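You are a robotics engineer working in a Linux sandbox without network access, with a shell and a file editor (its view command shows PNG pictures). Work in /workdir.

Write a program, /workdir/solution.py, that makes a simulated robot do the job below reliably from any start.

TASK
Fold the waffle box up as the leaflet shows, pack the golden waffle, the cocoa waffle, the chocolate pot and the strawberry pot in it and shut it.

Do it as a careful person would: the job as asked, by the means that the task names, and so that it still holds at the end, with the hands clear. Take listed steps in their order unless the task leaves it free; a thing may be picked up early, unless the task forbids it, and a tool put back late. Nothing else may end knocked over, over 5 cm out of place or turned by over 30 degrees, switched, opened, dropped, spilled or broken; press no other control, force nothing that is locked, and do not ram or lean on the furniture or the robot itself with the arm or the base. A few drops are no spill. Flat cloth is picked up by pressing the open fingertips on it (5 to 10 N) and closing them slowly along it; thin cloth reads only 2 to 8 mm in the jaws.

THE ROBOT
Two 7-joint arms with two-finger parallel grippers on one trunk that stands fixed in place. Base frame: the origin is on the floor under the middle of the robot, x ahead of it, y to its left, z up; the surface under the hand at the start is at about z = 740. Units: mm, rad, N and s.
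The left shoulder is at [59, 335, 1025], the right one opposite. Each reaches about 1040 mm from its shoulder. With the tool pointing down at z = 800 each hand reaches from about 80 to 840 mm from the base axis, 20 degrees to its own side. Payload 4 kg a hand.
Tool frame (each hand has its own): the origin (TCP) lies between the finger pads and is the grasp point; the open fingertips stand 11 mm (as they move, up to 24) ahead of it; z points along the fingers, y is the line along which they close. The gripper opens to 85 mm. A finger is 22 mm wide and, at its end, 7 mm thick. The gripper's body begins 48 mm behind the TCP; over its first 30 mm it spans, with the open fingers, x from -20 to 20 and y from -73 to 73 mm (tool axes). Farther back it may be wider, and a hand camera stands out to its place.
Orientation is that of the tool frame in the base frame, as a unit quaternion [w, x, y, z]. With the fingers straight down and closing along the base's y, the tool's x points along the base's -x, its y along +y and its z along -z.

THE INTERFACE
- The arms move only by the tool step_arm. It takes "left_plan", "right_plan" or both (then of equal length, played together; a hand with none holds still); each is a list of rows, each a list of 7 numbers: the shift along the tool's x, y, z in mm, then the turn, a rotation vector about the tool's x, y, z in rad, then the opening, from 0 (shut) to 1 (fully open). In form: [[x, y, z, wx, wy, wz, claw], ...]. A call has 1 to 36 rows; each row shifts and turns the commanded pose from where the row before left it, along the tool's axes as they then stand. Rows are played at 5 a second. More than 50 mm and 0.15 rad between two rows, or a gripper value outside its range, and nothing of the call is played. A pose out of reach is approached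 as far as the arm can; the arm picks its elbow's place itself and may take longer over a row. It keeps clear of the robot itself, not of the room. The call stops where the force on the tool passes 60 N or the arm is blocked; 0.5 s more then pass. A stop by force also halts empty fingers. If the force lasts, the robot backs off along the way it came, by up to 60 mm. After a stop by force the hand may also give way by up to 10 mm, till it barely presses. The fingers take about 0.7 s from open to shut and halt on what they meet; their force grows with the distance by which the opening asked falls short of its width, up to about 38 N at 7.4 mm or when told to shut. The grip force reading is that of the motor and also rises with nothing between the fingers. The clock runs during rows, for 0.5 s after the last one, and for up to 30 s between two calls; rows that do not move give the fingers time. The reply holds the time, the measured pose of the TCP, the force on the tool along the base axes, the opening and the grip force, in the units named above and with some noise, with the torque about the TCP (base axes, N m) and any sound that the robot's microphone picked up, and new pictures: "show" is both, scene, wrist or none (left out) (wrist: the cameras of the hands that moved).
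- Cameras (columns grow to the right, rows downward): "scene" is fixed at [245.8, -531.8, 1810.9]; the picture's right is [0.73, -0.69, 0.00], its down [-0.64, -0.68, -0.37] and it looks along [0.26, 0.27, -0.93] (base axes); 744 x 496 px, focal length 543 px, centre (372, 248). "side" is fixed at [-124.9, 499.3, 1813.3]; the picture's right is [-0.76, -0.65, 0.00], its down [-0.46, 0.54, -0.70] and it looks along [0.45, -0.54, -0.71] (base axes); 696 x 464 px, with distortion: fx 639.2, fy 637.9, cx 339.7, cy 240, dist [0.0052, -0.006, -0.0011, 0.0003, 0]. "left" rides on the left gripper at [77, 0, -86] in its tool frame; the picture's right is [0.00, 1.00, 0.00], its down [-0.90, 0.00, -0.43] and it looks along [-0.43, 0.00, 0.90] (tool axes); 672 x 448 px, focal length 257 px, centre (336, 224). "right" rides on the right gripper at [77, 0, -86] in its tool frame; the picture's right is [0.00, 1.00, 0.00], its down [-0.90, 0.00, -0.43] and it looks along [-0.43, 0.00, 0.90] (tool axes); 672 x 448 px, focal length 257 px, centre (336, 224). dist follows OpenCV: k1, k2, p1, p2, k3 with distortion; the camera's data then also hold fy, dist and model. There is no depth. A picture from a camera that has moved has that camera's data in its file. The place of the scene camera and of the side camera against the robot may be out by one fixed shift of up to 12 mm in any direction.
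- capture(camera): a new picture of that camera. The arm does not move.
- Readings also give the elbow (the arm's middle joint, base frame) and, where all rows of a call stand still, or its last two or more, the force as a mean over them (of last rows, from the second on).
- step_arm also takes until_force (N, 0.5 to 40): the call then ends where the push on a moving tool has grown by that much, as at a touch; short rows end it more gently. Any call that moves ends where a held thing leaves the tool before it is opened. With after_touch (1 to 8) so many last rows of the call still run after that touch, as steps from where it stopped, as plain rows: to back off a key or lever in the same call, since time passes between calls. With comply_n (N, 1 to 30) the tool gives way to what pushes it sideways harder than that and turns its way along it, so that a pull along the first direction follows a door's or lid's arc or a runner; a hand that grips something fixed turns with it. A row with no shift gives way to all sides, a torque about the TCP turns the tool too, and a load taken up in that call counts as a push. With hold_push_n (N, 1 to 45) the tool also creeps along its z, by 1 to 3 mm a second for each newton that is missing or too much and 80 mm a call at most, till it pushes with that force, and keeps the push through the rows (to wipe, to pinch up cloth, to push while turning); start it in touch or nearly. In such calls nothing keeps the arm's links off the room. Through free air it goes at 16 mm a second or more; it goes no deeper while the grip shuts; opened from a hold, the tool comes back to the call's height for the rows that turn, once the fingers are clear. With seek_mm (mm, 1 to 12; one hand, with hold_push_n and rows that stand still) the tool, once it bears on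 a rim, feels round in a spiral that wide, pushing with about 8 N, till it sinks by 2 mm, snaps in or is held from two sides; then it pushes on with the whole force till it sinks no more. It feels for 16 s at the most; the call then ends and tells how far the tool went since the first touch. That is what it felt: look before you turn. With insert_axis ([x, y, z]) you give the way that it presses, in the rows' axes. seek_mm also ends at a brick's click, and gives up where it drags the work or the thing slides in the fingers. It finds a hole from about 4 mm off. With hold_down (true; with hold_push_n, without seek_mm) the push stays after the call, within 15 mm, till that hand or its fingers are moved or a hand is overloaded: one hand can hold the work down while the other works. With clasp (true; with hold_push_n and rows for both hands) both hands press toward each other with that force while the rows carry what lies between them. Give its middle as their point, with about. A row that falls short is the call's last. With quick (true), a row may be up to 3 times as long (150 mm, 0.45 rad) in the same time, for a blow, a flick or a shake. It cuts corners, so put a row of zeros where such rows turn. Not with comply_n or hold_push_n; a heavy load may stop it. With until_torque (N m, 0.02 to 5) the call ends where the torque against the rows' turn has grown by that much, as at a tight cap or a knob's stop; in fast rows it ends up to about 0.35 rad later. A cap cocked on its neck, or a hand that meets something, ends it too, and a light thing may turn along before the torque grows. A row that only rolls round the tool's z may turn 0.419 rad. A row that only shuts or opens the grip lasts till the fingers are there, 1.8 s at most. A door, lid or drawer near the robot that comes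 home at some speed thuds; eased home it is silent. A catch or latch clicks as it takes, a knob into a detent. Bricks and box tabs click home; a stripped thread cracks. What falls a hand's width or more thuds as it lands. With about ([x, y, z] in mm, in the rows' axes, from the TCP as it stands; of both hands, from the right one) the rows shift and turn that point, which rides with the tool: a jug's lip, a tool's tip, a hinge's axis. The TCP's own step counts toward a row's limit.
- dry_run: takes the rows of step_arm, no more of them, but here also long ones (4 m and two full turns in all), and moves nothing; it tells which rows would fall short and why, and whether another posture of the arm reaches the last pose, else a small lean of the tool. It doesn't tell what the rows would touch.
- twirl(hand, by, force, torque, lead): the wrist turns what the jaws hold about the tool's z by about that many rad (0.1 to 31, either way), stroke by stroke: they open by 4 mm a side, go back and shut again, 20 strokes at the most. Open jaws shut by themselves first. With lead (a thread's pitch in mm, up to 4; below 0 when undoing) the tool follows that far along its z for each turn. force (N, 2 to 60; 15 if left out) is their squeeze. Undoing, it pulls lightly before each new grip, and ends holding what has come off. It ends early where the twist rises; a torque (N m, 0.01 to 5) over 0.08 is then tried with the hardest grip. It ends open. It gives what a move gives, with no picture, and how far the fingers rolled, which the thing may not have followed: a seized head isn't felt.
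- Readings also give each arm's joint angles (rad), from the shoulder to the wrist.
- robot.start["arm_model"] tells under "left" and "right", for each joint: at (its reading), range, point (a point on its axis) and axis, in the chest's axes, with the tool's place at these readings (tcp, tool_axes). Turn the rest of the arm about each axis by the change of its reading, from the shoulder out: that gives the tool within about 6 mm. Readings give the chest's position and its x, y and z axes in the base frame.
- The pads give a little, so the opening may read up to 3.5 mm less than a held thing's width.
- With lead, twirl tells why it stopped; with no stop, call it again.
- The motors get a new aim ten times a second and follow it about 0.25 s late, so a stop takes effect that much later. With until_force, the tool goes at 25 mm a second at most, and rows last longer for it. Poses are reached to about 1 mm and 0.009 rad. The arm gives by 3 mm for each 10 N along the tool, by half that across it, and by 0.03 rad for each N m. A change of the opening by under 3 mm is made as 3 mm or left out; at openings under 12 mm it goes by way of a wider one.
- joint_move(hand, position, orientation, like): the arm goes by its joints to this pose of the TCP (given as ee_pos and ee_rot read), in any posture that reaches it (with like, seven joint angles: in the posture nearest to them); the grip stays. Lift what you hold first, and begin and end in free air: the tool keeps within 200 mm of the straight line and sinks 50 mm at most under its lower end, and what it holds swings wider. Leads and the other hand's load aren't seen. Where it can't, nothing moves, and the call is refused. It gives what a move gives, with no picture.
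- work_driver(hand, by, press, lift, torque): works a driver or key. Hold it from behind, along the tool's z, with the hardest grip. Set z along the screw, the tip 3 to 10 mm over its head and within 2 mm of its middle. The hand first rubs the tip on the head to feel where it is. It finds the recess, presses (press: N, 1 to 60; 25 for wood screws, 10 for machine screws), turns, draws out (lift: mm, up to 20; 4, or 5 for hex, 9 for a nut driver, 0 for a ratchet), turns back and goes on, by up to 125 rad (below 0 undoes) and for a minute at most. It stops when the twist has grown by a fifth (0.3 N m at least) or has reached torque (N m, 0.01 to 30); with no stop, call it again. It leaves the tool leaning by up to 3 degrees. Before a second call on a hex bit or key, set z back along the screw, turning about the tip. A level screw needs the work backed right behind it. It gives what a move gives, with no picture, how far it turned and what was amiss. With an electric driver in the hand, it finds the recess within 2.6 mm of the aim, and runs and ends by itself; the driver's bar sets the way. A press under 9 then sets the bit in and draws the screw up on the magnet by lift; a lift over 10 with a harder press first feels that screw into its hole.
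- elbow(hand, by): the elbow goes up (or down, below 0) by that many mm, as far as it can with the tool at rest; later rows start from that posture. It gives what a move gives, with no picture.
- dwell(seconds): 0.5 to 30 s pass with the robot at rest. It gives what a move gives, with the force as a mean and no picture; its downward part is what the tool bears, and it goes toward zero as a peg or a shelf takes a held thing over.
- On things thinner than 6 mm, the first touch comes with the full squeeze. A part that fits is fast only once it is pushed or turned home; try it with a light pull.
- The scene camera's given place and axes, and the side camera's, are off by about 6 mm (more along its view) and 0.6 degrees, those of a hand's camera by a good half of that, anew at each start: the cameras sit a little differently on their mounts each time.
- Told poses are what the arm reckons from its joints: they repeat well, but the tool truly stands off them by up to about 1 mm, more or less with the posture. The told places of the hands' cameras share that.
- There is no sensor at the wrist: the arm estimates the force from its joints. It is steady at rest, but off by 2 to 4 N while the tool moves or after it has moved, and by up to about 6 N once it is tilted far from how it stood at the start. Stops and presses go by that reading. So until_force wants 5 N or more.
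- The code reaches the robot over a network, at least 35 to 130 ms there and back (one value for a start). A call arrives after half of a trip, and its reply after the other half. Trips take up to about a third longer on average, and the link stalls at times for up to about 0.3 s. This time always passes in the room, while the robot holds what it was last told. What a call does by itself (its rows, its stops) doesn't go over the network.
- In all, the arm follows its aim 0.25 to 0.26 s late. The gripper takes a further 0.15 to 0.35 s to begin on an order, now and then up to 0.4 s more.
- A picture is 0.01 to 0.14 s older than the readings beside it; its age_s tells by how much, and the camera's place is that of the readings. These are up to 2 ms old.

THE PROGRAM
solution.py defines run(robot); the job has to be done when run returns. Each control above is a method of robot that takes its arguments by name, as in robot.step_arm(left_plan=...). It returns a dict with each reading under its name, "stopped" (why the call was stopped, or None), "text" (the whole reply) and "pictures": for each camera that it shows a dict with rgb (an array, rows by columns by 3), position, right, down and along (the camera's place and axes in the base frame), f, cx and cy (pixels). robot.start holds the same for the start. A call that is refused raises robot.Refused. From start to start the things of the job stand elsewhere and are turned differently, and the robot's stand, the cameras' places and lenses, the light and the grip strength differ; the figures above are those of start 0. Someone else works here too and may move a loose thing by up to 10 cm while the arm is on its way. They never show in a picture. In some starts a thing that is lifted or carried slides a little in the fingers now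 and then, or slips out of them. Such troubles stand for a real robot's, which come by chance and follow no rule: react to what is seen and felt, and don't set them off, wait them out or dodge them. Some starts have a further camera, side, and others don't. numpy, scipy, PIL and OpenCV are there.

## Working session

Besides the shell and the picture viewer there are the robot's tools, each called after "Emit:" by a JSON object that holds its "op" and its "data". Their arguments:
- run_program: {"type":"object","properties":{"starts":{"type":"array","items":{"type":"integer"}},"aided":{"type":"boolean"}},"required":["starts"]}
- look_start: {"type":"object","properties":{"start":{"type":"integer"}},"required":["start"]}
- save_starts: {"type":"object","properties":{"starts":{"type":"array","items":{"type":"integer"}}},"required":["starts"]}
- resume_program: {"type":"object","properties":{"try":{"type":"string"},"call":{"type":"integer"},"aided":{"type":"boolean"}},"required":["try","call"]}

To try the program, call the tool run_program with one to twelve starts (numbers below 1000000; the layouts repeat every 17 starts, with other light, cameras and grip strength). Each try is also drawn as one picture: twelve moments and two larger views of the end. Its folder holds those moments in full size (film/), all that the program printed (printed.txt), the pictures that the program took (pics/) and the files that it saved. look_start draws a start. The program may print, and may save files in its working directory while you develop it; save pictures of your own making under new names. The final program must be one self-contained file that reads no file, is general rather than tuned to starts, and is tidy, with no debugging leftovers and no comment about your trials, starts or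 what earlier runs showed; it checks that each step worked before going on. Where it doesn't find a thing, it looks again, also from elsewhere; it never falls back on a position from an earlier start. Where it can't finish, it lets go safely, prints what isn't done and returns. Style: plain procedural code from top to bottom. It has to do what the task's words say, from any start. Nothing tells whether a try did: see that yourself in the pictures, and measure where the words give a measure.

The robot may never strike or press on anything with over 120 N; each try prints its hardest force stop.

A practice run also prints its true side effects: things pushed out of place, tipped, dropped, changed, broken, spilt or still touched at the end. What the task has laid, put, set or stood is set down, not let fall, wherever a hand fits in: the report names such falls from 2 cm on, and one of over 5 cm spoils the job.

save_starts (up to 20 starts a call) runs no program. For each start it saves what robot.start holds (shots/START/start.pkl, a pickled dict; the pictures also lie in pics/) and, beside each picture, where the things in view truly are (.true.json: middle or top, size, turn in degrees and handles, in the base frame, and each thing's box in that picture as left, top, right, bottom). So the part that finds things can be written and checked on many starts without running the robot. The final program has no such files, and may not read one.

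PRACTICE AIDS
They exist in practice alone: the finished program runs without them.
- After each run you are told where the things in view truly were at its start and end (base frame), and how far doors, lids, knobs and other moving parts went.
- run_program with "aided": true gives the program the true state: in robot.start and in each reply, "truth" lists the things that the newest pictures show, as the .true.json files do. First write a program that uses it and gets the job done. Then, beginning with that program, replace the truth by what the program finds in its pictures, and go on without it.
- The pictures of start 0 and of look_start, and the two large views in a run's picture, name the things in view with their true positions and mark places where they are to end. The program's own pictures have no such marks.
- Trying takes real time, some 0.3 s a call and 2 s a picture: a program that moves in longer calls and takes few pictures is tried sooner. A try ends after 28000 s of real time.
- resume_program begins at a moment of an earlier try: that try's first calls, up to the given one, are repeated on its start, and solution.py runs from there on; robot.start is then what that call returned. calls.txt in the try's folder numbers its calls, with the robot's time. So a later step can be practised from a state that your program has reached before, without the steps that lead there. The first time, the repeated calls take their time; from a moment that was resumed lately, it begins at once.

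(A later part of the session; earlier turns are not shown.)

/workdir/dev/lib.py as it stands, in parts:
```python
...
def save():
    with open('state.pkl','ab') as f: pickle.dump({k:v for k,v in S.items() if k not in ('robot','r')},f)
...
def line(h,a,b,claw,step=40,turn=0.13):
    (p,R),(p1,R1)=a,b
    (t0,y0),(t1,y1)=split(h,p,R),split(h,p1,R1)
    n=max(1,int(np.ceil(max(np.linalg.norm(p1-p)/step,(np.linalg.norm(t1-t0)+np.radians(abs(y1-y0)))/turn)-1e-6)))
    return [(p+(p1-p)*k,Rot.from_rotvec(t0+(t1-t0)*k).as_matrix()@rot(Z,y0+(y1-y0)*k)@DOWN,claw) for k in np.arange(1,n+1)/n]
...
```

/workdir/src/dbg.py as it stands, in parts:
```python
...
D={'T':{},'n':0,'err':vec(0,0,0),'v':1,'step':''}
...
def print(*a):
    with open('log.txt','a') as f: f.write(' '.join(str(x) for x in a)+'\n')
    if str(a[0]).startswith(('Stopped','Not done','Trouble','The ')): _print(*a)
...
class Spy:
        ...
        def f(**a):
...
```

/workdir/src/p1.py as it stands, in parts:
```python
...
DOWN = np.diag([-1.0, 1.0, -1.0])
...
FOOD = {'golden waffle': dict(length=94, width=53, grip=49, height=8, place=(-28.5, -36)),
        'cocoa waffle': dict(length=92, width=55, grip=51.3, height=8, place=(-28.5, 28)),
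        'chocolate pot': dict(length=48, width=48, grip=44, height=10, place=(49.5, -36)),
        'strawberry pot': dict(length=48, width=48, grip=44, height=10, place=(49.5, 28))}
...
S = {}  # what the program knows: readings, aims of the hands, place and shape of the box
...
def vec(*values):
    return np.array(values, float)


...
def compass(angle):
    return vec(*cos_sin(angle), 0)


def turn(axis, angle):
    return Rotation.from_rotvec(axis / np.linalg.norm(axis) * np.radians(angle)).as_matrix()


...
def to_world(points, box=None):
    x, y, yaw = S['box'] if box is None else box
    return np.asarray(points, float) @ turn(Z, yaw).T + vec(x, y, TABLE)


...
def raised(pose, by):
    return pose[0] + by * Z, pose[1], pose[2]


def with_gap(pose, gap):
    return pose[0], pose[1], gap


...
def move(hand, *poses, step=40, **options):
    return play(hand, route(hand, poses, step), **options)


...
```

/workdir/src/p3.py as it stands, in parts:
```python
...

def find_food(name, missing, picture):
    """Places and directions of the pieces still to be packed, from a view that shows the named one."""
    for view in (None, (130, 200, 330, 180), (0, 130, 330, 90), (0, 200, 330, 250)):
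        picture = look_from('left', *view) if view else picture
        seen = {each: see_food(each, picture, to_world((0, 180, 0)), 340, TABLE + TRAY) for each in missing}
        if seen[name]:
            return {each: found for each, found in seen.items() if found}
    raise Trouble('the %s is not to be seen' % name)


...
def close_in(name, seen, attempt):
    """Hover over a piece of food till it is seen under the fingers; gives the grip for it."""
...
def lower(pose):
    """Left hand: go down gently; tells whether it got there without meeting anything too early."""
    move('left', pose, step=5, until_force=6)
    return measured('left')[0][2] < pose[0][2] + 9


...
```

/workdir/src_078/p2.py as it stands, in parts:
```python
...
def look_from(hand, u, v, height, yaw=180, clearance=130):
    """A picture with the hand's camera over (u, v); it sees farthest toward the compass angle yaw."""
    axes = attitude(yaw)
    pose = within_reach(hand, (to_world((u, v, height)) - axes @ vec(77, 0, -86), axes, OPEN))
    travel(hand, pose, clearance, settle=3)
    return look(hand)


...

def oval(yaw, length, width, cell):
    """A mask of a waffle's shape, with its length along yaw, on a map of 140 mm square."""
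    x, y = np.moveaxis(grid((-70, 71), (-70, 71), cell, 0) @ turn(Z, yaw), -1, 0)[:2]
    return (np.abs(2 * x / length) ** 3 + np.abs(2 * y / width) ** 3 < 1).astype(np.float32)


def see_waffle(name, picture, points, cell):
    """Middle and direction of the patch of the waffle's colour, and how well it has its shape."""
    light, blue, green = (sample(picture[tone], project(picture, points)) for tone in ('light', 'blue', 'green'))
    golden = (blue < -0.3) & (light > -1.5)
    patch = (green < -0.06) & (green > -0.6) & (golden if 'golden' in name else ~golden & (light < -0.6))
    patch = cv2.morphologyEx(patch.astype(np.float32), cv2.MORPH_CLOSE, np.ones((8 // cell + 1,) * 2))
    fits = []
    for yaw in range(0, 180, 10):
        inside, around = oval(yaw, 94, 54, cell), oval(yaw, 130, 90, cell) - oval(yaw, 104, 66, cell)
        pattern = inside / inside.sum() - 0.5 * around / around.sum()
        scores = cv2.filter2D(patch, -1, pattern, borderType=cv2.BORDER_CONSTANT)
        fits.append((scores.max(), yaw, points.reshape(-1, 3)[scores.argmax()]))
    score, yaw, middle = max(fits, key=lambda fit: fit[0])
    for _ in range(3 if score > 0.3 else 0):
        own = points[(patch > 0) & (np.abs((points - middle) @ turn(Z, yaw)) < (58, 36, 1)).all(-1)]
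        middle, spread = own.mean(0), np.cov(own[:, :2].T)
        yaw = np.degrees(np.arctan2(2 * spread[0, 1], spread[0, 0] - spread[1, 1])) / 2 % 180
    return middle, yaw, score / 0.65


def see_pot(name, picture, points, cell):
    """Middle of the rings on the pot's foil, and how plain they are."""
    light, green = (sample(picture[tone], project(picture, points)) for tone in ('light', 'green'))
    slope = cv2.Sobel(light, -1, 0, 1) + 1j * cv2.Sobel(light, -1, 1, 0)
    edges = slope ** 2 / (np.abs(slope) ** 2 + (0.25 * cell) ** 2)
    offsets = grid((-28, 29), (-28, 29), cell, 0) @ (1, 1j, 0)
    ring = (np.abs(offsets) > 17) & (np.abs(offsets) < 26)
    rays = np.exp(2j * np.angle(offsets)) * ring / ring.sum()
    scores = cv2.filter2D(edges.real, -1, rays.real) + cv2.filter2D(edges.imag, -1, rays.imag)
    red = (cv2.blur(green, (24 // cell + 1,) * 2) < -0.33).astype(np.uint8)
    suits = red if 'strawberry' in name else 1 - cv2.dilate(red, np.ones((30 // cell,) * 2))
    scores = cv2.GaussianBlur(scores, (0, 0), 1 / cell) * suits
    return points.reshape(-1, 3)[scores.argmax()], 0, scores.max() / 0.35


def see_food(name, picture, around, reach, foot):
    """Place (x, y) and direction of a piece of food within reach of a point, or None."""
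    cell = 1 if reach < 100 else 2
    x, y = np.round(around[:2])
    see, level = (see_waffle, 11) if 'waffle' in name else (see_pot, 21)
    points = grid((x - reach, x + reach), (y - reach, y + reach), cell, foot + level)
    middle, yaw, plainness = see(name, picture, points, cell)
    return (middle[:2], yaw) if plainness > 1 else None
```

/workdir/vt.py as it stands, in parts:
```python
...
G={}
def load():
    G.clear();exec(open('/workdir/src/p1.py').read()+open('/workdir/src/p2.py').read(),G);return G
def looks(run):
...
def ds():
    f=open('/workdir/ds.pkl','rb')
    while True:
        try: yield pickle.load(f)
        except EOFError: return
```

View /workdir/v/fp.png

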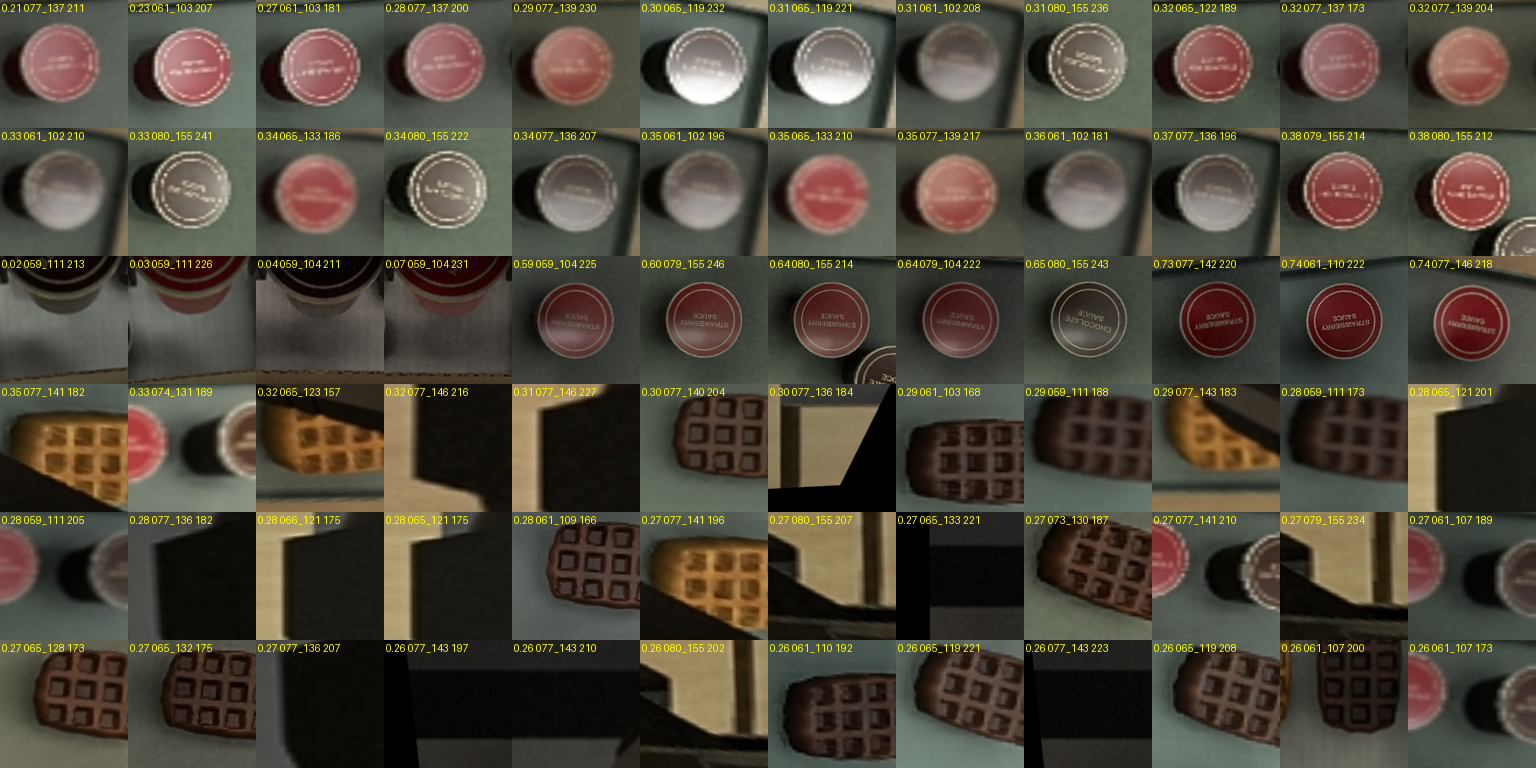

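```bash
cd /workdir && cat > t16.py <<'E'
from vt import *
import pickle
load();S=G['S'];R=[]
grid,sample,project=G['grid'],G['sample'],G['project']
def maps(p,points,cell):
    px=project(p,points);light=sample(p['light'],px);green=sample(p['green'],px)
    off=grid((-28,29),(-28,29),cell,0)@(1,1j,0);out={}
    for ch,im in (('L',light),('R',light-green)):
      slope=cv2.Sobel(im,-1,0,1)+1j*cv2.Sobel(im,-1,1,0)
      for pw,r0,r1 in ((2,17,26),(2,20,26),(2,22,27),(1,22,27)):
        edges=(slope/np.sqrt(np.abs(slope)**2+(0.25*cell)**2))**pw*(-1)**pw
        ring=(np.abs(off)>r0)&(np.abs(off)<r1);N=6;sec=[]
        for k in range(N):
            m=ring&((np.angle(off)/(2*np.pi)*N)%N//1==k)
            rays=np.exp(pw*1j*np.angle(off))*m/m.sum()
            sec.append(cv2.filter2D(edges.real,-1,rays.real)+cv2.filter2D(edges.imag,-1,rays.imag))
        sec=np.sort(sec,0);n=f'{ch}{pw}_{r0}'
        out[n+'min']=sec[0];out[n+'low']=sec[:3].mean(0);out[n+'mean']=sec.mean(0)
    return {k:cv2.GaussianBlur(v,(0,0),1/cell) for k,v in out.items()}
for o in ds():
    if o['run'].startswith('059'): continue
    S.update(mounts=o['mounts'],wood=dict(o['wood']),box=o['box']);p=G['develop'](o['hand'],o['pic'])
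    hi=o['tool'][0][2]>900
    for mode in (('over','box') if hi else ('hover',)):
        if mode=='over': x,y=np.round(G['to_world']((0,180,0))[:2]);reach,cell=340,2
        elif mode=='box': x,y=np.round(G['to_world']((49,0,0))[:2]);reach,cell=90,1
        else: x,y=np.round(o['tool'][0][:2]);reach,cell=80,1
        z=762.4 if mode=='box' else 765
        pts=grid((x-reach,x+reach),(y-reach,y+reach),cell,z);M=maps(p,pts,cell)
        far=np.ones(pts.shape[:2],bool);tr={}
        for n in ('chocolate pot','strawberry pot'):
            c=np.array(o['T'][n]['centre'][:2]);d=np.linalg.norm(pts[...,:2]-c,axis=-1);far&=d>16
            inbox=np.linalg.norm(c-o['box'][:2])<100
            px=project(p,np.r_[c,765.])
            if inbox==(mode=='box') and n in o['shown'] and ((hi and 20<px[0]<650 and 20<px[1]<430) or np.linalg.norm(c-(x,y))<20) and d.min()<3:
                tr[n]={k:(v[d<8].max(),*(pts[d<8][v[d<8].argmax()][:2]-c)) for k,v in M.items()}
        R.append(dict(run=o['run'],n=o['n'],mode=mode,tr=tr,fa={k:v[far].max() for k,v in M.items()}))
pickle.dump(R,open('r16.pkl','wb'))
for mode in ('over','box','hover'):
  print(mode)
  for k in R[0]['fa']:
    A=np.array([v[k] for r in R if r['mode']==mode for v in r['tr'].values()]);t=np.sort(A[:,0]);f=np.sort([r['fa'][k] for r in R if r['mode']==mode])
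    print(f'{k:10s}',len(t),'true',t[:3],np.percentile(t,[5,50]),'false',np.percentile(f,[50,90]),f[-3:],'err',np.percentile(np.hypot(A[:,1],A[:,2]),[50,100]))
E
time python3 t16.py
```

```text
over
L2_17min   333 true [0.09 0.09 0.12] [0.22 0.41] false [0.17 0.22] [0.28 0.28 0.29] err [2.24 7.62]
L2_17low   333 true [0.19 0.21 0.21] [0.29 0.46] false [0.22 0.26] [0.3  0.32 0.35] err [2.24 7.62]
L2_17mean  333 true [0.34 0.34 0.35] [0.39 0.54] false [0.36 0.42] [0.47 0.49 0.5 ] err [2.24 7.62]
L2_20min   333 true [0.11 0.11 0.12] [0.24 0.39] false [0.15 0.21] [0.28 0.29 0.33] err [3.   7.62]
L2_20low   333 true [0.19 0.19 0.22] [0.34 0.45] false [0.23 0.28] [0.32 0.36 0.39] err [2.83 7.62]
L2_20mean  333 true [0.4  0.41 0.41] [0.46 0.56] false [0.4  0.48] [0.52 0.52 0.53] err [3.16 7.81]
L2_22min   333 true [0.05 0.1  0.11] [0.22 0.39] false [0.17 0.22] [0.28 0.28 0.28] err [2.24 7.62]
L2_22low   333 true [0.22 0.23 0.24] [0.33 0.45] false [0.25 0.32] [0.36 0.36 0.37] err [2.   7.81]
L2_22mean  333 true [0.41 0.41 0.44] [0.48 0.56] false [0.42 0.55] [0.58 0.58 0.59] err [2.24 7.81]
L1_22min   333 true [-0.35 -0.31 -0.3 ] [-0.22  0.1 ] false [0.22 0.28] [0.33 0.35 0.36] err [2.   7.07]
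L1_22low   333 true [-0.14 -0.12 -0.11] [-0.02  0.24] false [0.3  0.35] [0.4  0.44 0.46] err [2.   7.28]
L1_22mean  333 true [0.12 0.15 0.18] [0.22 0.44] false [0.48 0.56] [0.6  0.61 0.63] err [2.   7.28]
R2_17min   333 true [0.22 0.23 0.24] [0.29 0.41] false [0.15 0.2 ] [0.25 0.25 0.27] err [2.   7.62]
R2_17low   333 true [0.3  0.31 0.31] [0.34 0.46] false [0.2  0.24] [0.28 0.3  0.32] err [2.   7.62]
R2_17mean  333 true [0.39 0.4  0.4 ] [0.44 0.53] false [0.35 0.41] [0.48 0.49 0.5 ] err [2.24 7.62]
R2_20min   333 true [0.29 0.29 0.29] [0.33 0.49] false [0.14 0.2 ] [0.24 0.25 0.26] err [2.24 7.81]
R2_20low   333 true [0.36 0.37 0.37] [0.4  0.57] false [0.23 0.27] [0.31 0.32 0.33] err [2.24 7.81]
R2_20mean  333 true [0.47 0.48 0.48] [0.51 0.67] false [0.4  0.45] [0.51 0.52 0.52] err [2.24 7.81]
R2_22min   333 true [0.29 0.3  0.34] [0.42 0.68] false [0.16 0.2 ] [0.23 0.23 0.23] err [2.   7.62]
R2_22low   333 true [0.41 0.42 0.42] [0.47 0.73] false [0.24 0.27] [0.29 0.3  0.3 ] err [2.   7.62]
R2_22mean  333 true [0.5  0.53 0.53] [0.57 0.79] false [0.4  0.48] [0.52 0.52 0.52] err [2.   7.28]
R1_22min   333 true [-0.04 -0.03 -0.02] [0.06 0.8 ] false [0.22 0.28] [0.4  0.42 0.48] err [2.   7.07]
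R1_22low   333 true [0.09 0.16 0.17] [0.25 0.84] false [0.3  0.36] [0.47 0.57 0.58] err [2.   7.28]
R1_22mean  333 true [0.31 0.37 0.39] [0.46 0.88] false [0.48 0.58] [0.64 0.67 0.67] err [2.   7.28]
box
L2_17min   117 true [0.43 0.44 0.5 ] [0.55 0.66] false [0.12 0.15] [0.17 0.18 0.19] err [1.   3.61]
L2_17low   117 true [0.46 0.51 0.53] [0.58 0.68] false [0.16 0.19] [0.21 0.21 0.23] err [1.   3.61]
L2_17mean  117 true [0.56 0.57 0.59] [0.62 0.73] false [0.25 0.28] [0.39 0.41 0.41] err [1.   3.61]
L2_20min   117 true [0.47 0.5  0.53] [0.55 0.64] false [0.09 0.13] [0.16 0.17 0.18] err [1.41 3.61]
L2_20low   117 true [0.52 0.57 0.58] [0.6  0.68] false [0.14 0.18] [0.21 0.22 0.24] err [1.41 3.61]
L2_20mean  117 true [0.6  0.61 0.63] [0.66 0.73] false [0.25 0.3 ] [0.45 0.46 0.47] err [1.41 3.61]
L2_22min   117 true [0.36 0.37 0.38] [0.4  0.46] false [0.11 0.15] [0.18 0.2  0.21] err [1.41 4.24]
L2_22low   117 true [0.44 0.45 0.45] [0.47 0.53] false [0.15 0.19] [0.23 0.23 0.27] err [1.41 3.61]
L2_22mean  117 true [0.57 0.57 0.57] [0.58 0.63] false [0.31 0.35] [0.43 0.43 0.44] err [1.41 3.61]
L1_22min   117 true [-0.22 -0.2  -0.18] [-0.12 -0.02] false [0.16 0.25] [0.31 0.31 0.32] err [1.41 4.  ]
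L1_22low   117 true [-0.11 -0.1  -0.07] [-0.04  0.05] false [0.22 0.3 ] [0.33 0.34 0.35] err [1.41 3.16]
L1_22mean  117 true [0.09 0.09 0.09] [0.1  0.19] false [0.38 0.44] [0.46 0.47 0.48] err [2.   4.47]
R2_17min   117 true [0.42 0.42 0.44] [0.47 0.64] false [0.1  0.14] [0.16 0.17 0.17] err [1.41 3.61]
R2_17low   117 true [0.44 0.45 0.47] [0.5  0.66] false [0.15 0.18] [0.2  0.2  0.22] err [1.   3.61]
R2_17mean  117 true [0.49 0.5  0.52] [0.53 0.71] false [0.23 0.26] [0.38 0.39 0.39] err [1.   3.61]
R2_20min   117 true [0.44 0.46 0.46] [0.5  0.62] false [0.08 0.12] [0.16 0.17 0.17] err [1.41 3.61]
R2_20low   117 true [0.48 0.49 0.5 ] [0.53 0.66] false [0.13 0.17] [0.21 0.21 0.23] err [1.41 3.61]
R2_20mean  117 true [0.55 0.56 0.57] [0.58 0.71] false [0.23 0.28] [0.44 0.44 0.44] err [1.41 3.61]
R2_22min   117 true [0.41 0.42 0.43] [0.43 0.48] false [0.1  0.13] [0.16 0.17 0.18] err [1.41 4.47]
R2_22low   117 true [0.47 0.48 0.5 ] [0.51 0.54] false [0.14 0.18] [0.22 0.22 0.25] err [1.41 3.61]
R2_22mean  117 true [0.59 0.59 0.59] [0.6  0.63] false [0.28 0.32] [0.42 0.43 0.43] err [1.41 3.61]
R1_22min   117 true [-0.16 -0.15 -0.13] [-0.01  0.07] false [0.17 0.25] [0.3  0.3  0.32] err [1.41 4.  ]
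R1_22low   117 true [-0.05 -0.05 -0.02] [0.06 0.16] false [0.21 0.29] [0.34 0.34 0.35] err [1.41 3.  ]
R1_22mean  117 true [0.14 0.15 0.17] [0.17 0.28] false [0.38 0.44] [0.46 0.47 0.48] err [1.41 3.61]
hover
L2_17min   82 true [0.52 0.56 0.57] [0.68 0.72] false [0.1  0.14] [0.17 0.17 0.17] err [1.   2.24]
L2_17low   82 true [0.61 0.63 0.64] [0.73 0.77] false [0.16 0.2 ] [0.22 0.22 0.22] err [1.   2.24]
L2_17mean  82 true [0.69 0.71 0.71] [0.78 0.82] false [0.31 0.36] [0.39 0.4  0.4 ] err [1.   2.24]
L2_20min   82 true [0.54 0.54 0.57] [0.6  0.66] false [0.09 0.14] [0.18 0.18 0.21] err [1.   2.24]
L2_20low   82 true [0.61 0.62 0.64] [0.67 0.72] false [0.16 0.21] [0.24 0.25 0.29] err [1.   2.24]
L2_20mean  82 true [0.7  0.71 0.73] [0.75 0.8 ] false [0.34 0.41] [0.43 0.44 0.45] err [1.   2.24]
L2_22min   82 true [0.31 0.39 0.4 ] [0.4  0.46] false [0.12 0.18] [0.23 0.3  0.31] err [1. 4.]
L2_22low   82 true [0.44 0.47 0.48] [0.49 0.54] false [0.18 0.25] [0.28 0.34 0.35] err [1.41 3.  ]
L2_22mean  82 true [0.57 0.58 0.6 ] [0.61 0.66] false [0.32 0.43] [0.45 0.45 0.45] err [1.41 3.  ]
L1_22min   82 true [-0.24 -0.15 -0.12] [-0.11 -0.03] false [0.16 0.22] [0.25 0.26 0.26] err [1.41 7.81]
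L1_22low   82 true [-0.16 -0.1  -0.08] [-0.08  0.02] false [0.22 0.29] [0.33 0.33 0.33] err [1.41 7.81]
L1_22mean  82 true [-0.07  0.02  0.04] [0.08 0.18] false [0.39 0.43] [0.46 0.46 0.47] err [2.53 7.81]
R2_17min   82 true [0.5  0.5  0.53] [0.62 0.68] false [0.09 0.12] [0.14 0.15 0.15] err [1.   2.24]
R2_17low   82 true [0.56 0.56 0.57] [0.66 0.71] false [0.15 0.19] [0.2  0.21 0.21] err [1.   2.24]
R2_17mean  82 true [0.6  0.61 0.64] [0.69 0.75] false [0.31 0.37] [0.39 0.39 0.4 ] err [1.   2.24]
R2_20min   82 true [0.5  0.55 0.58] [0.59 0.66] false [0.09 0.13] [0.16 0.16 0.21] err [1.   2.24]
R2_20low   82 true [0.57 0.59 0.62] [0.64 0.71] false [0.15 0.22] [0.25 0.26 0.29] err [1.   2.24]
R2_20mean  82 true [0.63 0.65 0.67] [0.7  0.76] false [0.34 0.39] [0.41 0.41 0.41] err [1.   2.24]
R2_22min   82 true [0.33 0.41 0.43] [0.45 0.49] false [0.12 0.18] [0.24 0.26 0.31] err [1. 3.]
R2_22low   82 true [0.46 0.49 0.52] [0.52 0.57] false [0.2  0.24] [0.31 0.32 0.35] err [1. 3.]
R2_22mean  82 true [0.57 0.59 0.61] [0.61 0.67] false [0.34 0.39] [0.41 0.42 0.42] err [1. 3.]
R1_22min   82 true [-0.17 -0.02 -0.01] [0.02 0.14] false [0.12 0.2 ] [0.23 0.23 0.23] err [1. 3.]
R1_22low   82 true [-0.05  0.03  0.03] [0.05 0.21] false [0.18 0.26] [0.3  0.3  0.32] err [1.   7.81]
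R1_22mean  82 true [0.02 0.15 0.17] [0.17 0.33] false [0.38 0.42] [0.45 0.45 0.46] err [1.41 7.81]
real	3m0.080s
user	2m59.171s
sys	0m1.023s
```

```bash
cd /workdir && python3 - <<'E'
p='src/p2.py';s=open(p).read()
old=s[s.index("def see_pot("):s.index("def see_food(")]
new='''def see_pot(name, picture, points, cell):
    """Middle of the rim of the pot's foil, and how plain the weaker half of that rim is."""
    light, green = (sample(picture[tone], project(picture, points)) for tone in ('light', 'green'))
    slope = cv2.Sobel(light - green, -1, 0, 1) + 1j * cv2.Sobel(light - green, -1, 1, 0)
    edges = slope ** 2 / (np.abs(slope) ** 2 + (0.25 * cell) ** 2)
    offsets = grid((-28, 29), (-28, 29), cell, 0) @ (1, 1j, 0)
    rim, arcs = (np.abs(offsets) > 21) & (np.abs(offsets) < 26.5), []
    for sector in range(6):
        arc = rim & (np.angle(offsets, deg=True) % 360 // 60 == sector)
        rays = np.exp(2j * np.angle(offsets)) * arc / arc.sum()
        arcs.append(cv2.filter2D(edges.real, -1, rays.real) + cv2.filter2D(edges.imag, -1, rays.imag))
    scores = cv2.GaussianBlur(np.sort(arcs, 0)[:3].mean(0), (0, 0), 1 / cell)
    red = cv2.blur(green - 0.5 * light, (26 // cell + 1,) * 2) < -0.07
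    scores *= (scores == cv2.dilate(scores, np.ones((20 // cell + 1,) * 2))) & (red == ('strawberry' in name))
    return points.reshape(-1, 3)[scores.argmax()], 0, scores.max() / 0.35


'''
open(p,'w').write(s.replace(old,new))
E
cat > t17.py <<'E'
from vt import *
import pickle
load();S=G['S'];R=[]
grid,project=G['grid'],G['project']
for o in ds():
    if o['run'].startswith('059'): continue
    S.update(mounts=o['mounts'],wood=dict(o['wood']),box=o['box']);p=G['develop'](o['hand'],o['pic'])
    hi=o['tool'][0][2]>900
    for n,food in G['FOOD'].items():
      for mode in (('over','box') if hi else ('hover',)):
        c=np.array(o['T'][n]['centre'][:2]);inbox=np.linalg.norm(c-o['box'][:2])<100
        if mode=='over': x,y=np.round(G['to_world']((0,180,0))[:2]);reach,cell=340,2
        elif mode=='box': x,y=np.round(G['to_world']((*food['place'],0))[:2]);reach,cell=70,1
        else: x,y=np.round(o['tool'][0][:2]);reach,cell=80,1
        see,level=(G['see_waffle'],11) if 'waffle' in n else (G['see_pot'],21)
        m,yaw,pl=see(n,p,grid((x-reach,x+reach),(y-reach,y+reach),cell,(741.4 if mode=='box' else 744)+level),cell)
        due=(mode=='over' and not inbox) or (mode=='box' and inbox) or (mode=='hover' and np.linalg.norm(c-(x,y))<25)
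        R.append((mode,n,due,float(pl),float(np.linalg.norm(m[:2]-c)),o['run'],o['n']))
pickle.dump(R,open('r17.pkl','wb'))
for mode in ('over','box','hover'):
  for n in G['FOOD']:
    r=[x for x in R if x[:2]==(mode,n)]
    t=sorted(x[3] for x in r if x[2] and x[4]<25);f=sorted((x[3] for x in r if x[4]>=25),reverse=True)
    e=[x[4] for x in r if x[2] and x[3]>1 and x[4]<25]
    print(mode,n,len(t),'true',np.array(t[:4]),np.percentile(t,[10,50]),'false',np.array(f[:4]),'err',np.percentile(e,[50,95,100]),'missed',sum(x[2] and x[3]<=1 for x in r))
print([x for x in R if x[4]>=25 and x[3]>0.95])
E
time python3 t17.py
```

```text
over golden waffle 53 true [0.51 0.51 0.54 0.6 ] [0.83 1.48] false [0.72 0.47 0.37 0.21] err [ 2.24 11.43 13.82] missed 21
over cocoa waffle 100 true [0.87 0.91 1.2  1.28] [1.43 1.48] false [] err [ 2.14  6.26 10.98] missed 2
over chocolate pot 147 true [1.2  1.2  1.2  1.22] [1.3  1.43] false [] err [ 2.24  6.32 11.4 ] missed 0
over strawberry pot 186 true [1.68 1.84 1.85 1.85] [1.96 2.1 ] false [] err [1.41 4.12 7.07] missed 0
box golden waffle 166 true [1.36 1.36 1.36 1.36] [1.45 1.49] false [0. 0. 0. 0.] err [0.95 2.15 3.93] missed 0
box cocoa waffle 125 true [1.41 1.42 1.43 1.45] [1.46 1.5 ] false [0.02 0.02 0.02 0.01] err [0.99 2.27 2.94] missed 0
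box chocolate pot 78 true [1.64 1.64 1.65 1.66] [1.69 1.75] false [0.69 0.68 0.68 0.66] err [1.41 3.   3.61] missed 0
box strawberry pot 39 true [1.48 1.48 1.5  1.51] [1.55 1.65] false [ 0.17  0.15  0.   -0.  ] err [1.   2.24 2.24] missed 0
hover golden waffle 56 true [1.49 1.49 1.5  1.5 ] [1.51 1.52] false [0.43 0.32 0.31 0.31] err [1.01 1.72 2.19] missed 0
hover cocoa waffle 45 true [1.46 1.46 1.49 1.49] [1.5  1.51] false [0.74 0.71 0.7  0.7 ] err [1.1  2.06 2.29] missed 0
hover chocolate pot 41 true [1.73 1.82 1.83 1.84] [1.85 1.92] false [1.71 1.54 1.47 0.93] err [1.   2.24 2.24] missed 0
hover strawberry pot 38 true [1.66 1.66 1.67 1.67] [1.67 1.74] false [-0. -0. -0. -0.] err [1.   2.04 2.83] missed 3
[('hover', 'chocolate pot', np.False_, 1.7092019319534302, 344.05232160239814, '079_start104', 222), ('hover', 'chocolate pot', np.False_, 1.537204623222351, 292.24647132172527, '079_start155', 246), ('hover', 'chocolate pot', np.False_, 1.4695699214935303, 56.586217403180434, '080_start155', 214)]
real	2m49.162s
user	2m48.688s
sys	0m0.927s
```

```bash
cd /workdir && cat > t18.py <<'E'
import pickle,numpy as np,cv2
from PIL import Image
R=[r for r in pickle.load(open('r13.pkl','rb')) if not r[7].startswith('059')]
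im=np.full((700,1400,3),255,np.uint8)
for s,l,g,b,ml,mg,hi,_,_ in R:
    col=(255,0,0) if s else (90,50,0)
    cv2.circle(im,(int(1100+g*700),int(600-(b-g)*700)),3,col,-1 if hi else 1)
for g in (0,-.25,-.5,-1): cv2.line(im,(int(1100+g*700),0),(int(1100+g*700),700),(200,200,200));cv2.putText(im,str(g),(int(1100+g*700),690),0,.5,(0,0,0))
for l in (0,.2,.4,.6): cv2.line(im,(0,int(600-l*700)),(1400,int(600-l*700)),(200,200,200));cv2.putText(im,str(l),(5,int(600-l*700)),0,.5,(0,0,0))
Image.fromarray(im).save('v/sc.png')
E
python3 t18.py
```

```text
(no output)
```

View /workdir/v/sc.png

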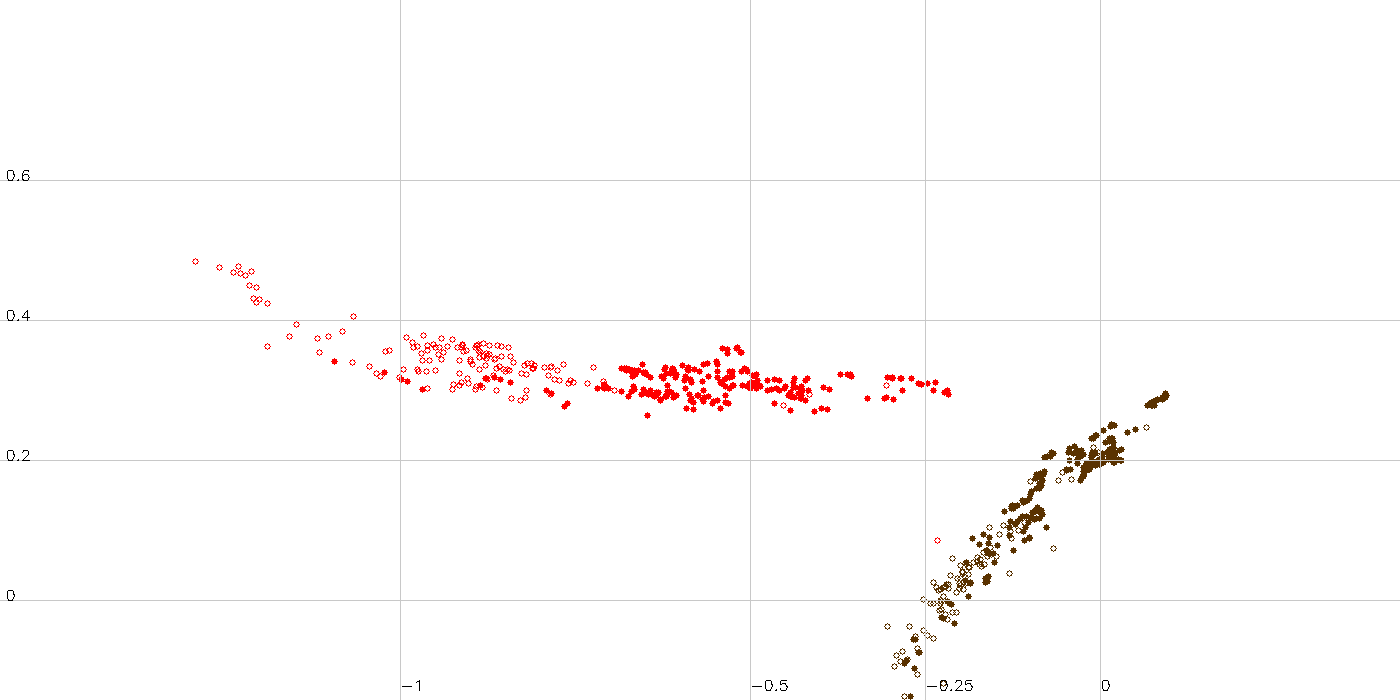

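```bash
cd /workdir && python3 - <<'E'
p='src/p2.py';s=open(p).read()
s=s.replace('''    light, green = (sample(picture[tone], project(picture, points)) for tone in ('light', 'green'))
    slope = cv2.Sobel(light - green''','''    light, blue, green = tones_at(picture, points)
    slope = cv2.Sobel(light - green''')
s=s.replace('''    light, blue, green = (sample(picture[tone], project(picture, points)) for tone in ('light', 'blue', 'green'))
''','''    light, blue, green = tones_at(picture, points)
''')
s=s.replace('''    red = cv2.blur(green - 0.5 * light, (26 // cell + 1,) * 2) < -0.07
''','''    red = cv2.blur(blue - 2 * green, (26 // cell + 1,) * 2) > 0.39
''')
s=s.replace('''def oval(yaw,''','''def tones_at(picture, points):
    pixels = project(picture, points)
    return [sample(picture[tone], pixels) for tone in ('light', 'blue', 'green')]


def oval(yaw,''')
open(p,'w').write(s)
p='src/p3.py';s=open(p).read()
old=s[s.index("def find_food("):s.index("        seen = {each: see_food(each, picture, to_world((0, 180")]
new='''def find_food(name, missing, attempt):
    """Places and directions of the pieces still to be packed, from a view that shows the named one."""
    views = [(0, 130, 330, 90), (130, 200, 330, 180), (0, -20, 330, 90), (0, 200, 330, 250)]
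    for view in views[attempt:] + views[:attempt]:
        picture = look_from('left', *view)
'''
s=s.replace(old,new)
s=s.replace("find_food(name, missing, picture)","find_food(name, missing, attempts[name])")
open(p,'w').write(s)
E
time python3 t17.py
```

```text
over golden waffle 53 true [0.51 0.51 0.54 0.6 ] [0.83 1.48] false [0.72 0.47 0.37 0.21] err [ 2.24 11.43 13.82] missed 21
over cocoa waffle 100 true [0.87 0.91 1.2  1.28] [1.43 1.48] false [] err [ 2.14  6.26 10.98] missed 2
over chocolate pot 147 true [1.2  1.2  1.2  1.22] [1.3  1.43] false [] err [ 2.24  6.32 11.4 ] missed 0
over strawberry pot 186 true [1.68 1.84 1.85 1.85] [1.96 2.1 ] false [] err [1.41 4.12 7.07] missed 0
box golden waffle 166 true [1.36 1.36 1.36 1.36] [1.45 1.49] false [0. 0. 0. 0.] err [0.95 2.15 3.93] missed 0
box cocoa waffle 125 true [1.41 1.42 1.43 1.45] [1.46 1.5 ] false [0.02 0.02 0.02 0.01] err [0.99 2.27 2.94] missed 0
box chocolate pot 78 true [1.64 1.64 1.65 1.66] [1.69 1.75] false [0.69 0.68 0.68 0.66] err [1.41 3.   3.61] missed 0
box strawberry pot 39 true [1.48 1.48 1.5  1.51] [1.55 1.65] false [ 0. -0.  0.  0.] err [1.   2.24 2.24] missed 0
hover golden waffle 56 true [1.49 1.49 1.5  1.5 ] [1.51 1.52] false [0.43 0.32 0.31 0.31] err [1.01 1.72 2.19] missed 0
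hover cocoa waffle 45 true [1.46 1.46 1.49 1.49] [1.5  1.51] false [0.74 0.71 0.7  0.7 ] err [1.1  2.06 2.29] missed 0
hover chocolate pot 41 true [1.73 1.82 1.83 1.84] [1.85 1.92] false [0.93 0.82 0.74 0.73] err [1.   2.24 2.24] missed 0
hover strawberry pot 41 true [1.47 1.54 1.66 1.66] [1.67 1.74] false [-0. -0. -0. -0.] err [1.   2.   2.83] missed 0
[]
real	2m30.116s
user	2m30.775s
sys	0m0.666s
```

```bash
cd /workdir && cat > x3.py <<'E'
_pack=pack;_fr=finger_room
def finger_room(name,seen,yaw,shift):
    r=_fr(name,seen,yaw,shift)
    return r if name!='golden waffle' or shift==20 else min(r,1)
def pack():
    if not D.get('set'):
        D['set']=1
        seen=find_food('chocolate pot',list(FOOD),0)
        c,d=seen['cocoa waffle']
        pick,_,_=close_in('chocolate pot',seen,2)
        move('left',raised(pick,28));lower(pick);pick=with_gap(pick,44);move('left',*[pick]*10)
        goal=vec(*c,pick[0][2])+58.5*compass(d+90)+12*compass(d)
        put=(goal,turn(Z,d+90)@DOWN,44)
        move('left',raised(pick,35),raised(put,35),raised(put,10));lower(put)
        put=with_gap(S['aim']['left'],52);move('left',*[put]*4,raised(put,70))
    _pack()
E
./b v -r 079_start155 7 -x x3.py
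```

```text
runs/079_start155 resume at call 200
```

Emit:
{"op": "resume_program", "data": {"try": "079_start155", "call": 200, "aided": true}}

```text
start 155: the program ran to its end; ended at 535 s after 42 calls; force stops 0; side effects: order waffle1 broken; golden waffle was let fall 3 cm into its place; picture: runs/081_start155/film.png
truly, at the start (base frame, mm): waffle box middle [492.0, -183.0, 741.0], turned 151.0 degrees; golden waffle middle [622.0, 131.0, 754.0], turned -89.0 degrees; waffle box inside top [492.0, -184.0, 742.0], turned 151.0 degrees; cocoa waffle middle [535.0, 136.0, 754.0], turned -98.0 degrees; chocolate pot middle [452.0, 184.0, 755.0], turned -94.0 degrees; strawberry pot middle [447.0, 100.0, 755.0], turned -94.0 degrees; order tray middle [537.0, 136.0, 746.0], turned -94.0 degrees; waffle box back wall middle [435.0, -288.0, 741.0], turned to -0.0 degrees (shut 90.0, open 0.0); waffle box left side middle [594.0, -239.0, 741.0], turned to -0.0 degrees (shut 90.0, open 0.0); waffle box left back ear middle [537.0, -343.0, 741.0], turned to 0.0 degrees (shut 90.0, open 0.0); waffle box right side middle [391.0, -128.0, 741.0], turned to -0.0 degrees (shut 90.0, open 0.0); waffle box right back ear middle [335.0, -232.0, 741.0], turned to 0.0 degrees (shut 90.0, open 0.0); waffle box front wall middle [549.0, -79.0, 741.0], turned to -0.0 degrees (shut 90.0, open 0.0); waffle box lid middle [380.0, -390.0, 741.0], turned to 0.0 degrees (shut 90.0, open 0.0); waffle box left front ear middle [651.0, -134.0, 741.0], turned to -0.0 degrees (shut 90.0, open 0.0); waffle box wall top middle [563.0, -53.0, 741.0], turned to 0.0 degrees (shut 90.0, open 0.0)
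truly, at the end (base frame, mm): waffle box middle [496.0, -279.0, 741.0], turned -169.0 degrees; golden waffle middle [439.0, -147.0, 750.0], turned 2.0 degrees; waffle box inside top [496.0, -280.0, 742.0], turned -169.0 degrees; cocoa waffle middle [524.0, 99.0, 754.0], turned -100.0 degrees; chocolate pot middle [467.0, 123.0, 755.0], turned -105.0 degrees; strawberry pot middle [435.0, 66.0, 755.0], turned -97.0 degrees; waffle box lid flap middle [545.0, -525.0, 918.0], turned to 55.2 degrees (shut 90.0, open 0.0); waffle box right lid wing middle [449.0, -477.0, 845.0], turned to 91.4 degrees (shut 90.0, open 0.0); waffle box lid middle [535.0, -475.0, 828.0], turned to 28.0 degrees (shut 90.0, open 0.0); waffle box left lid wing middle [615.0, -445.0, 845.0], turned to 91.2 degrees (shut 90.0, open 0.0); waffle box right back ear middle [455.0, -382.0, 768.0], turned to 83.0 degrees (shut 90.0, open 0.0); waffle box wall top middle [479.0, -190.0, 795.0], turned to 84.5 degrees (shut 90.0, open 0.0); waffle box left front ear middle [537.0, -179.0, 768.0], turned to 89.6 degrees (shut 90.0, open 0.0); waffle box back wall middle [519.0, -394.0, 751.0], turned to 21.5 degrees (shut 90.0, open 0.0); waffle box front wall middle [478.0, -188.0, 768.0], turned to 89.5 degrees (shut 90.0, open 0.0); waffle box inner wall middle [479.0, -193.0, 769.0], turned to 94.7 degrees (shut 90.0, open 0.0)
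truly, parts that move: waffle box back wall turns from 90 (shut) to 0 (open) degrees: -0 at the start, -0.2 to 69 on the way, 21.5 at the end; waffle box left side turns from 90 (shut) to 0 (open) degrees: -0 at the start, -0 to 142.1 on the way, 89.1 at the end; waffle box left back ear turns from 90 (shut) to 0 (open) degrees: 0 at the start, -8.7 to 148.1 on the way, 83.4 at the end; waffle box right side turns from 90 (shut) to 0 (open) degrees: -0 at the start, -0 to 143.6 on the way, 89.1 at the end; waffle box right back ear turns from 90 (shut) to 0 (open) degrees: 0 at the start, -11.9 to 147.9 on the way, 83 at the end; waffle box front wall turns from 90 (shut) to 0 (open) degrees: -0 at the start, -0.1 to 90.5 on the way, 89.5 at the end; waffle box lid turns from 90 (shut) to 0 (open) degrees: 0 at the start, -0.3 to 74.6 on the way, 28 at the end; waffle box left front ear turns from 90 (shut) to 0 (open) degrees: -0 at the start, -8.7 to 145.9 on the way, 89.6 at the end
Trouble: the box is not to be seen.
Trouble: the box is not to be seen.
Not done: packing the waffles and pots, shutting the lid.
```

```bash
cd /workdir && cut -c1-90 runs/081_start155/log.txt | grep -v "None" | head -130
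```

```text
== 7 call 200 t 466.9
#201 step L 1,207,244 F=1,-1,-0 w=85.2/0.1 q=13,30,-30,83,15,72,43 ey=290 fs=89 ns=89 fbe=
#202 capt left box 477.1,-128.5,2.0 miss 0.0,-1.2,0.1
  > see_food golden waffle 620.6,131.3 yaw 89 MISS -1.4,0.3
  > see_food cocoa waffle 533.5,136.4 yaw 81 MISS -1.5,0.4
  > see_food chocolate pot 452.0,184.0 yaw 0 MISS 0.0,0.0
  > see_food strawberry pot 446.0,100.0 yaw 0 MISS -1.0,0.0
  > choose_grip chocolate pot yaw 180 shift 0 room 5.0
#203 step L -13,314,90 F=-0,0,1 w=62.4/0.0 q=17,32,-5,109,4,39,-24 ey=272
#204 capt left box 477.1,-128.5,2.0 miss 0.0,-1.2,0.1
  > see_food cocoa waffle 534.2,136.6 yaw 83 MISS -0.8,0.6
  > see_food chocolate pot 454.0,184.0 yaw 0 MISS 2.0,0.0
  > see_food strawberry pot 447.0,101.0 yaw 0 MISS 0.0,1.0
  > choose_grip chocolate pot yaw 180 shift 0 room 5.0
#205 step L -11,314,63 F=1,1,2 w=62.4/0.0 q=17,35,-5,110,4,36,-24 ey=265
#206 step L -11,315,35 F=2,-2,0 w=62.4/0.1 q=17,39,-4,111,5,31,-24 ey=258
#207 step L -11,315,35 F=2,-1,1 w=47.6/17.6 q=17,39,-4,111,5,31,-24 ey=258
#208 step L 12,286,45 F=2,-2,0 w=47.6/17.8 q=18,40,-6,104,7,36,-19 ey=250
#209 step L 12,287,36 F=2,-1,1 w=47.6/17.4 q=19,41,-6,105,7,35,-20 ey=248
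#210 step L 11,287,106 F=1,-1,-1 w=52.4/0.1 q=18,33,-7,102,6,45,-19 ey=266
#211 step L 0,57,242 F=1,2,3 w=85.2/0.0 q=31,43,-28,60,19,81,32 ey=188
#212 capt left box 477.2,-128.5,1.7 miss -0.1,-1.2,0.4
  > track_box True box 476.6,-127.6,1.9 MISS -0.6,0.9,0.1
#213 step L 1,207,243 F=1,-1,2 w=85.2/0.1 q=12,30,-30,83,15,71,44 ey=292
#214 capt left box 477.1,-128.5,2.0 miss -0.5,0.9,-0.1
  > see_food golden waffle 620.6,131.1 yaw 89 MISS -1.4,0.1
  > see_food cocoa waffle 533.5,136.2 yaw 81 MISS -1.5,0.2
  > see_food chocolate pot 475.0,158.0 yaw 0 MISS -1.0,0.0
  > see_food strawberry pot 447.0,100.0 yaw 0 MISS 0.0,0.0
  > choose_grip golden waffle yaw 89 shift 20 room 5.0
#215 step L 154,274,88 F=-0,-0,0 w=67.2/0.0 q=6,52,-25,71,22,61,58 ey=304
#216 capt left box 477.1,-128.5,2.0 miss -0.5,0.9,-0.1
  > see_food golden waffle 622.6,131.8 yaw 92 MISS 0.6,0.8
  > see_food cocoa waffle 534.1,136.9 yaw 85 MISS -0.9,0.9
  > see_food chocolate pot 478.0,157.0 yaw 0 MISS 2.0,-1.0
  > choose_grip golden waffle yaw 92 shift 20 room 5.0
#217 step L 155,274,61 F=2,-1,-0 w=67.2/0.0 q=6,54,-23,72,22,58,56 ey=300
#218 step L 155,274,32 F=1,-1,2 w=67.2/0.0 q=6,56,-23,73,23,55,55 ey=297
#219 step L 155,274,33 F=1,-1,3 w=48.0/1.5 q=6,56,-23,73,23,55,55 ey=297
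#220 step L 146,269,70 F=2,1,-2 w=47.6/2.0 q=7,52,-23,73,21,58,51 ey=295 STOP stopped in r
#221 step L -48,-41,74 F=-2,2,20 w=50.8/10.5 q=54,54,2,65,-2,60,-54 ey=59
#222 step L -47,-45,73 F=0,1,7 w=49.2/1.8 q=54,54,2,65,-2,59,-54 ey=59 lid=28 STOP stopped
#223 step L -32,-20,95 F=-1,-0,0 w=49.6/0.0 q=51,51,0,67,-0,61,-45 ey=80 STOP stopped in r
#224 step L 155,275,61 F=2,0,1 w=49.6/0.2 q=7,54,-21,72,20,58,58 ey=295 bw=22
#225 step L 154,275,33 F=-0,-1,1 w=49.6/0.1 q=7,56,-20,73,21,55,57 ey=292
#226 step L 154,274,103 F=1,-0,0 w=57.6/0.0 q=7,50,-22,70,19,63,58 ey=297
#227 step L -1,57,244 F=2,1,2 w=85.2/0.0 q=33,41,-23,60,16,81,35 ey=183
#228 capt left box 495.8,-278.7,11.0 miss -19.1,151.1,-9.1
  > track_box False box 476.6,-127.6,1.9 MISS -19.1,151.1,-9.1
#229 step L -45,57,283 F=2,-1,-0 w=85.2/0.1 q=35,36,-24,63,14,84,31 ey=193
#230 capt left box 496.0,-278.7,11.2 miss -19.4,151.1,-9.4
  > track_box False box 476.6,-127.6,1.9 MISS -19.4,151.1,-9.4
#231 step L 35,57,283 F=1,1,2 w=85.2/0.0 q=33,45,-23,46,16,91,39 ey=173
#232 capt left box 496.0,-278.7,11.2 miss -19.4,151.1,-9.4
  > track_box False box 476.6,-127.6,1.9 MISS -19.4,151.1,-9.4
Trouble: the box is not to be seen.
#233 step L 35,57,283 F=1,1,2 w=85.2/0.1 q=33,45,-23,46,16,91,39 ey=173
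#234 step R -48,-332,272 F=-0,1,-1 w=85.2/0.1 q=14,17,43,97,-12,71,32 ey=-306
== 7 call 234 t 526.8
#235 step L -1,57,244 F=3,0,2 w=85.2/0.0 q=33,41,-23,60,15,81,35 ey=183
#236 capt left box 495.8,-278.7,11.0 miss -19.1,151.1,-9.1
  > track_box False box 476.6,-127.6,1.9 MISS -19.1,151.1,-9.1
#237 step L -45,57,283 F=2,1,1 w=85.2/0.1 q=35,36,-24,63,14,84,32 ey=193
#238 capt left box 496.0,-278.7,11.2 miss -19.4,151.1,-9.4
  > track_box False box 476.6,-127.6,1.9 MISS -19.4,151.1,-9.4
#239 step L 35,57,283 F=0,-1,2 w=85.2/0.1 q=33,45,-22,46,16,91,39 ey=173
#240 capt left box 496.0,-278.7,11.2 miss -19.4,151.1,-9.4
  > track_box False box 476.6,-127.6,1.9 MISS -19.4,151.1,-9.4
Trouble: the box is not to be seen.
#241 step L 35,57,283 F=0,-1,2 w=85.2/0.1 q=33,45,-22,46,16,91,39 ey=173
#242 step R -48,-332,272 F=-1,2,-1 w=85.2/0.0 q=14,17,43,97,-12,71,32 ey=-306
Not done: packing the waffles and pots, shutting the lid.
== end call 242 t 534.6 real 30
```

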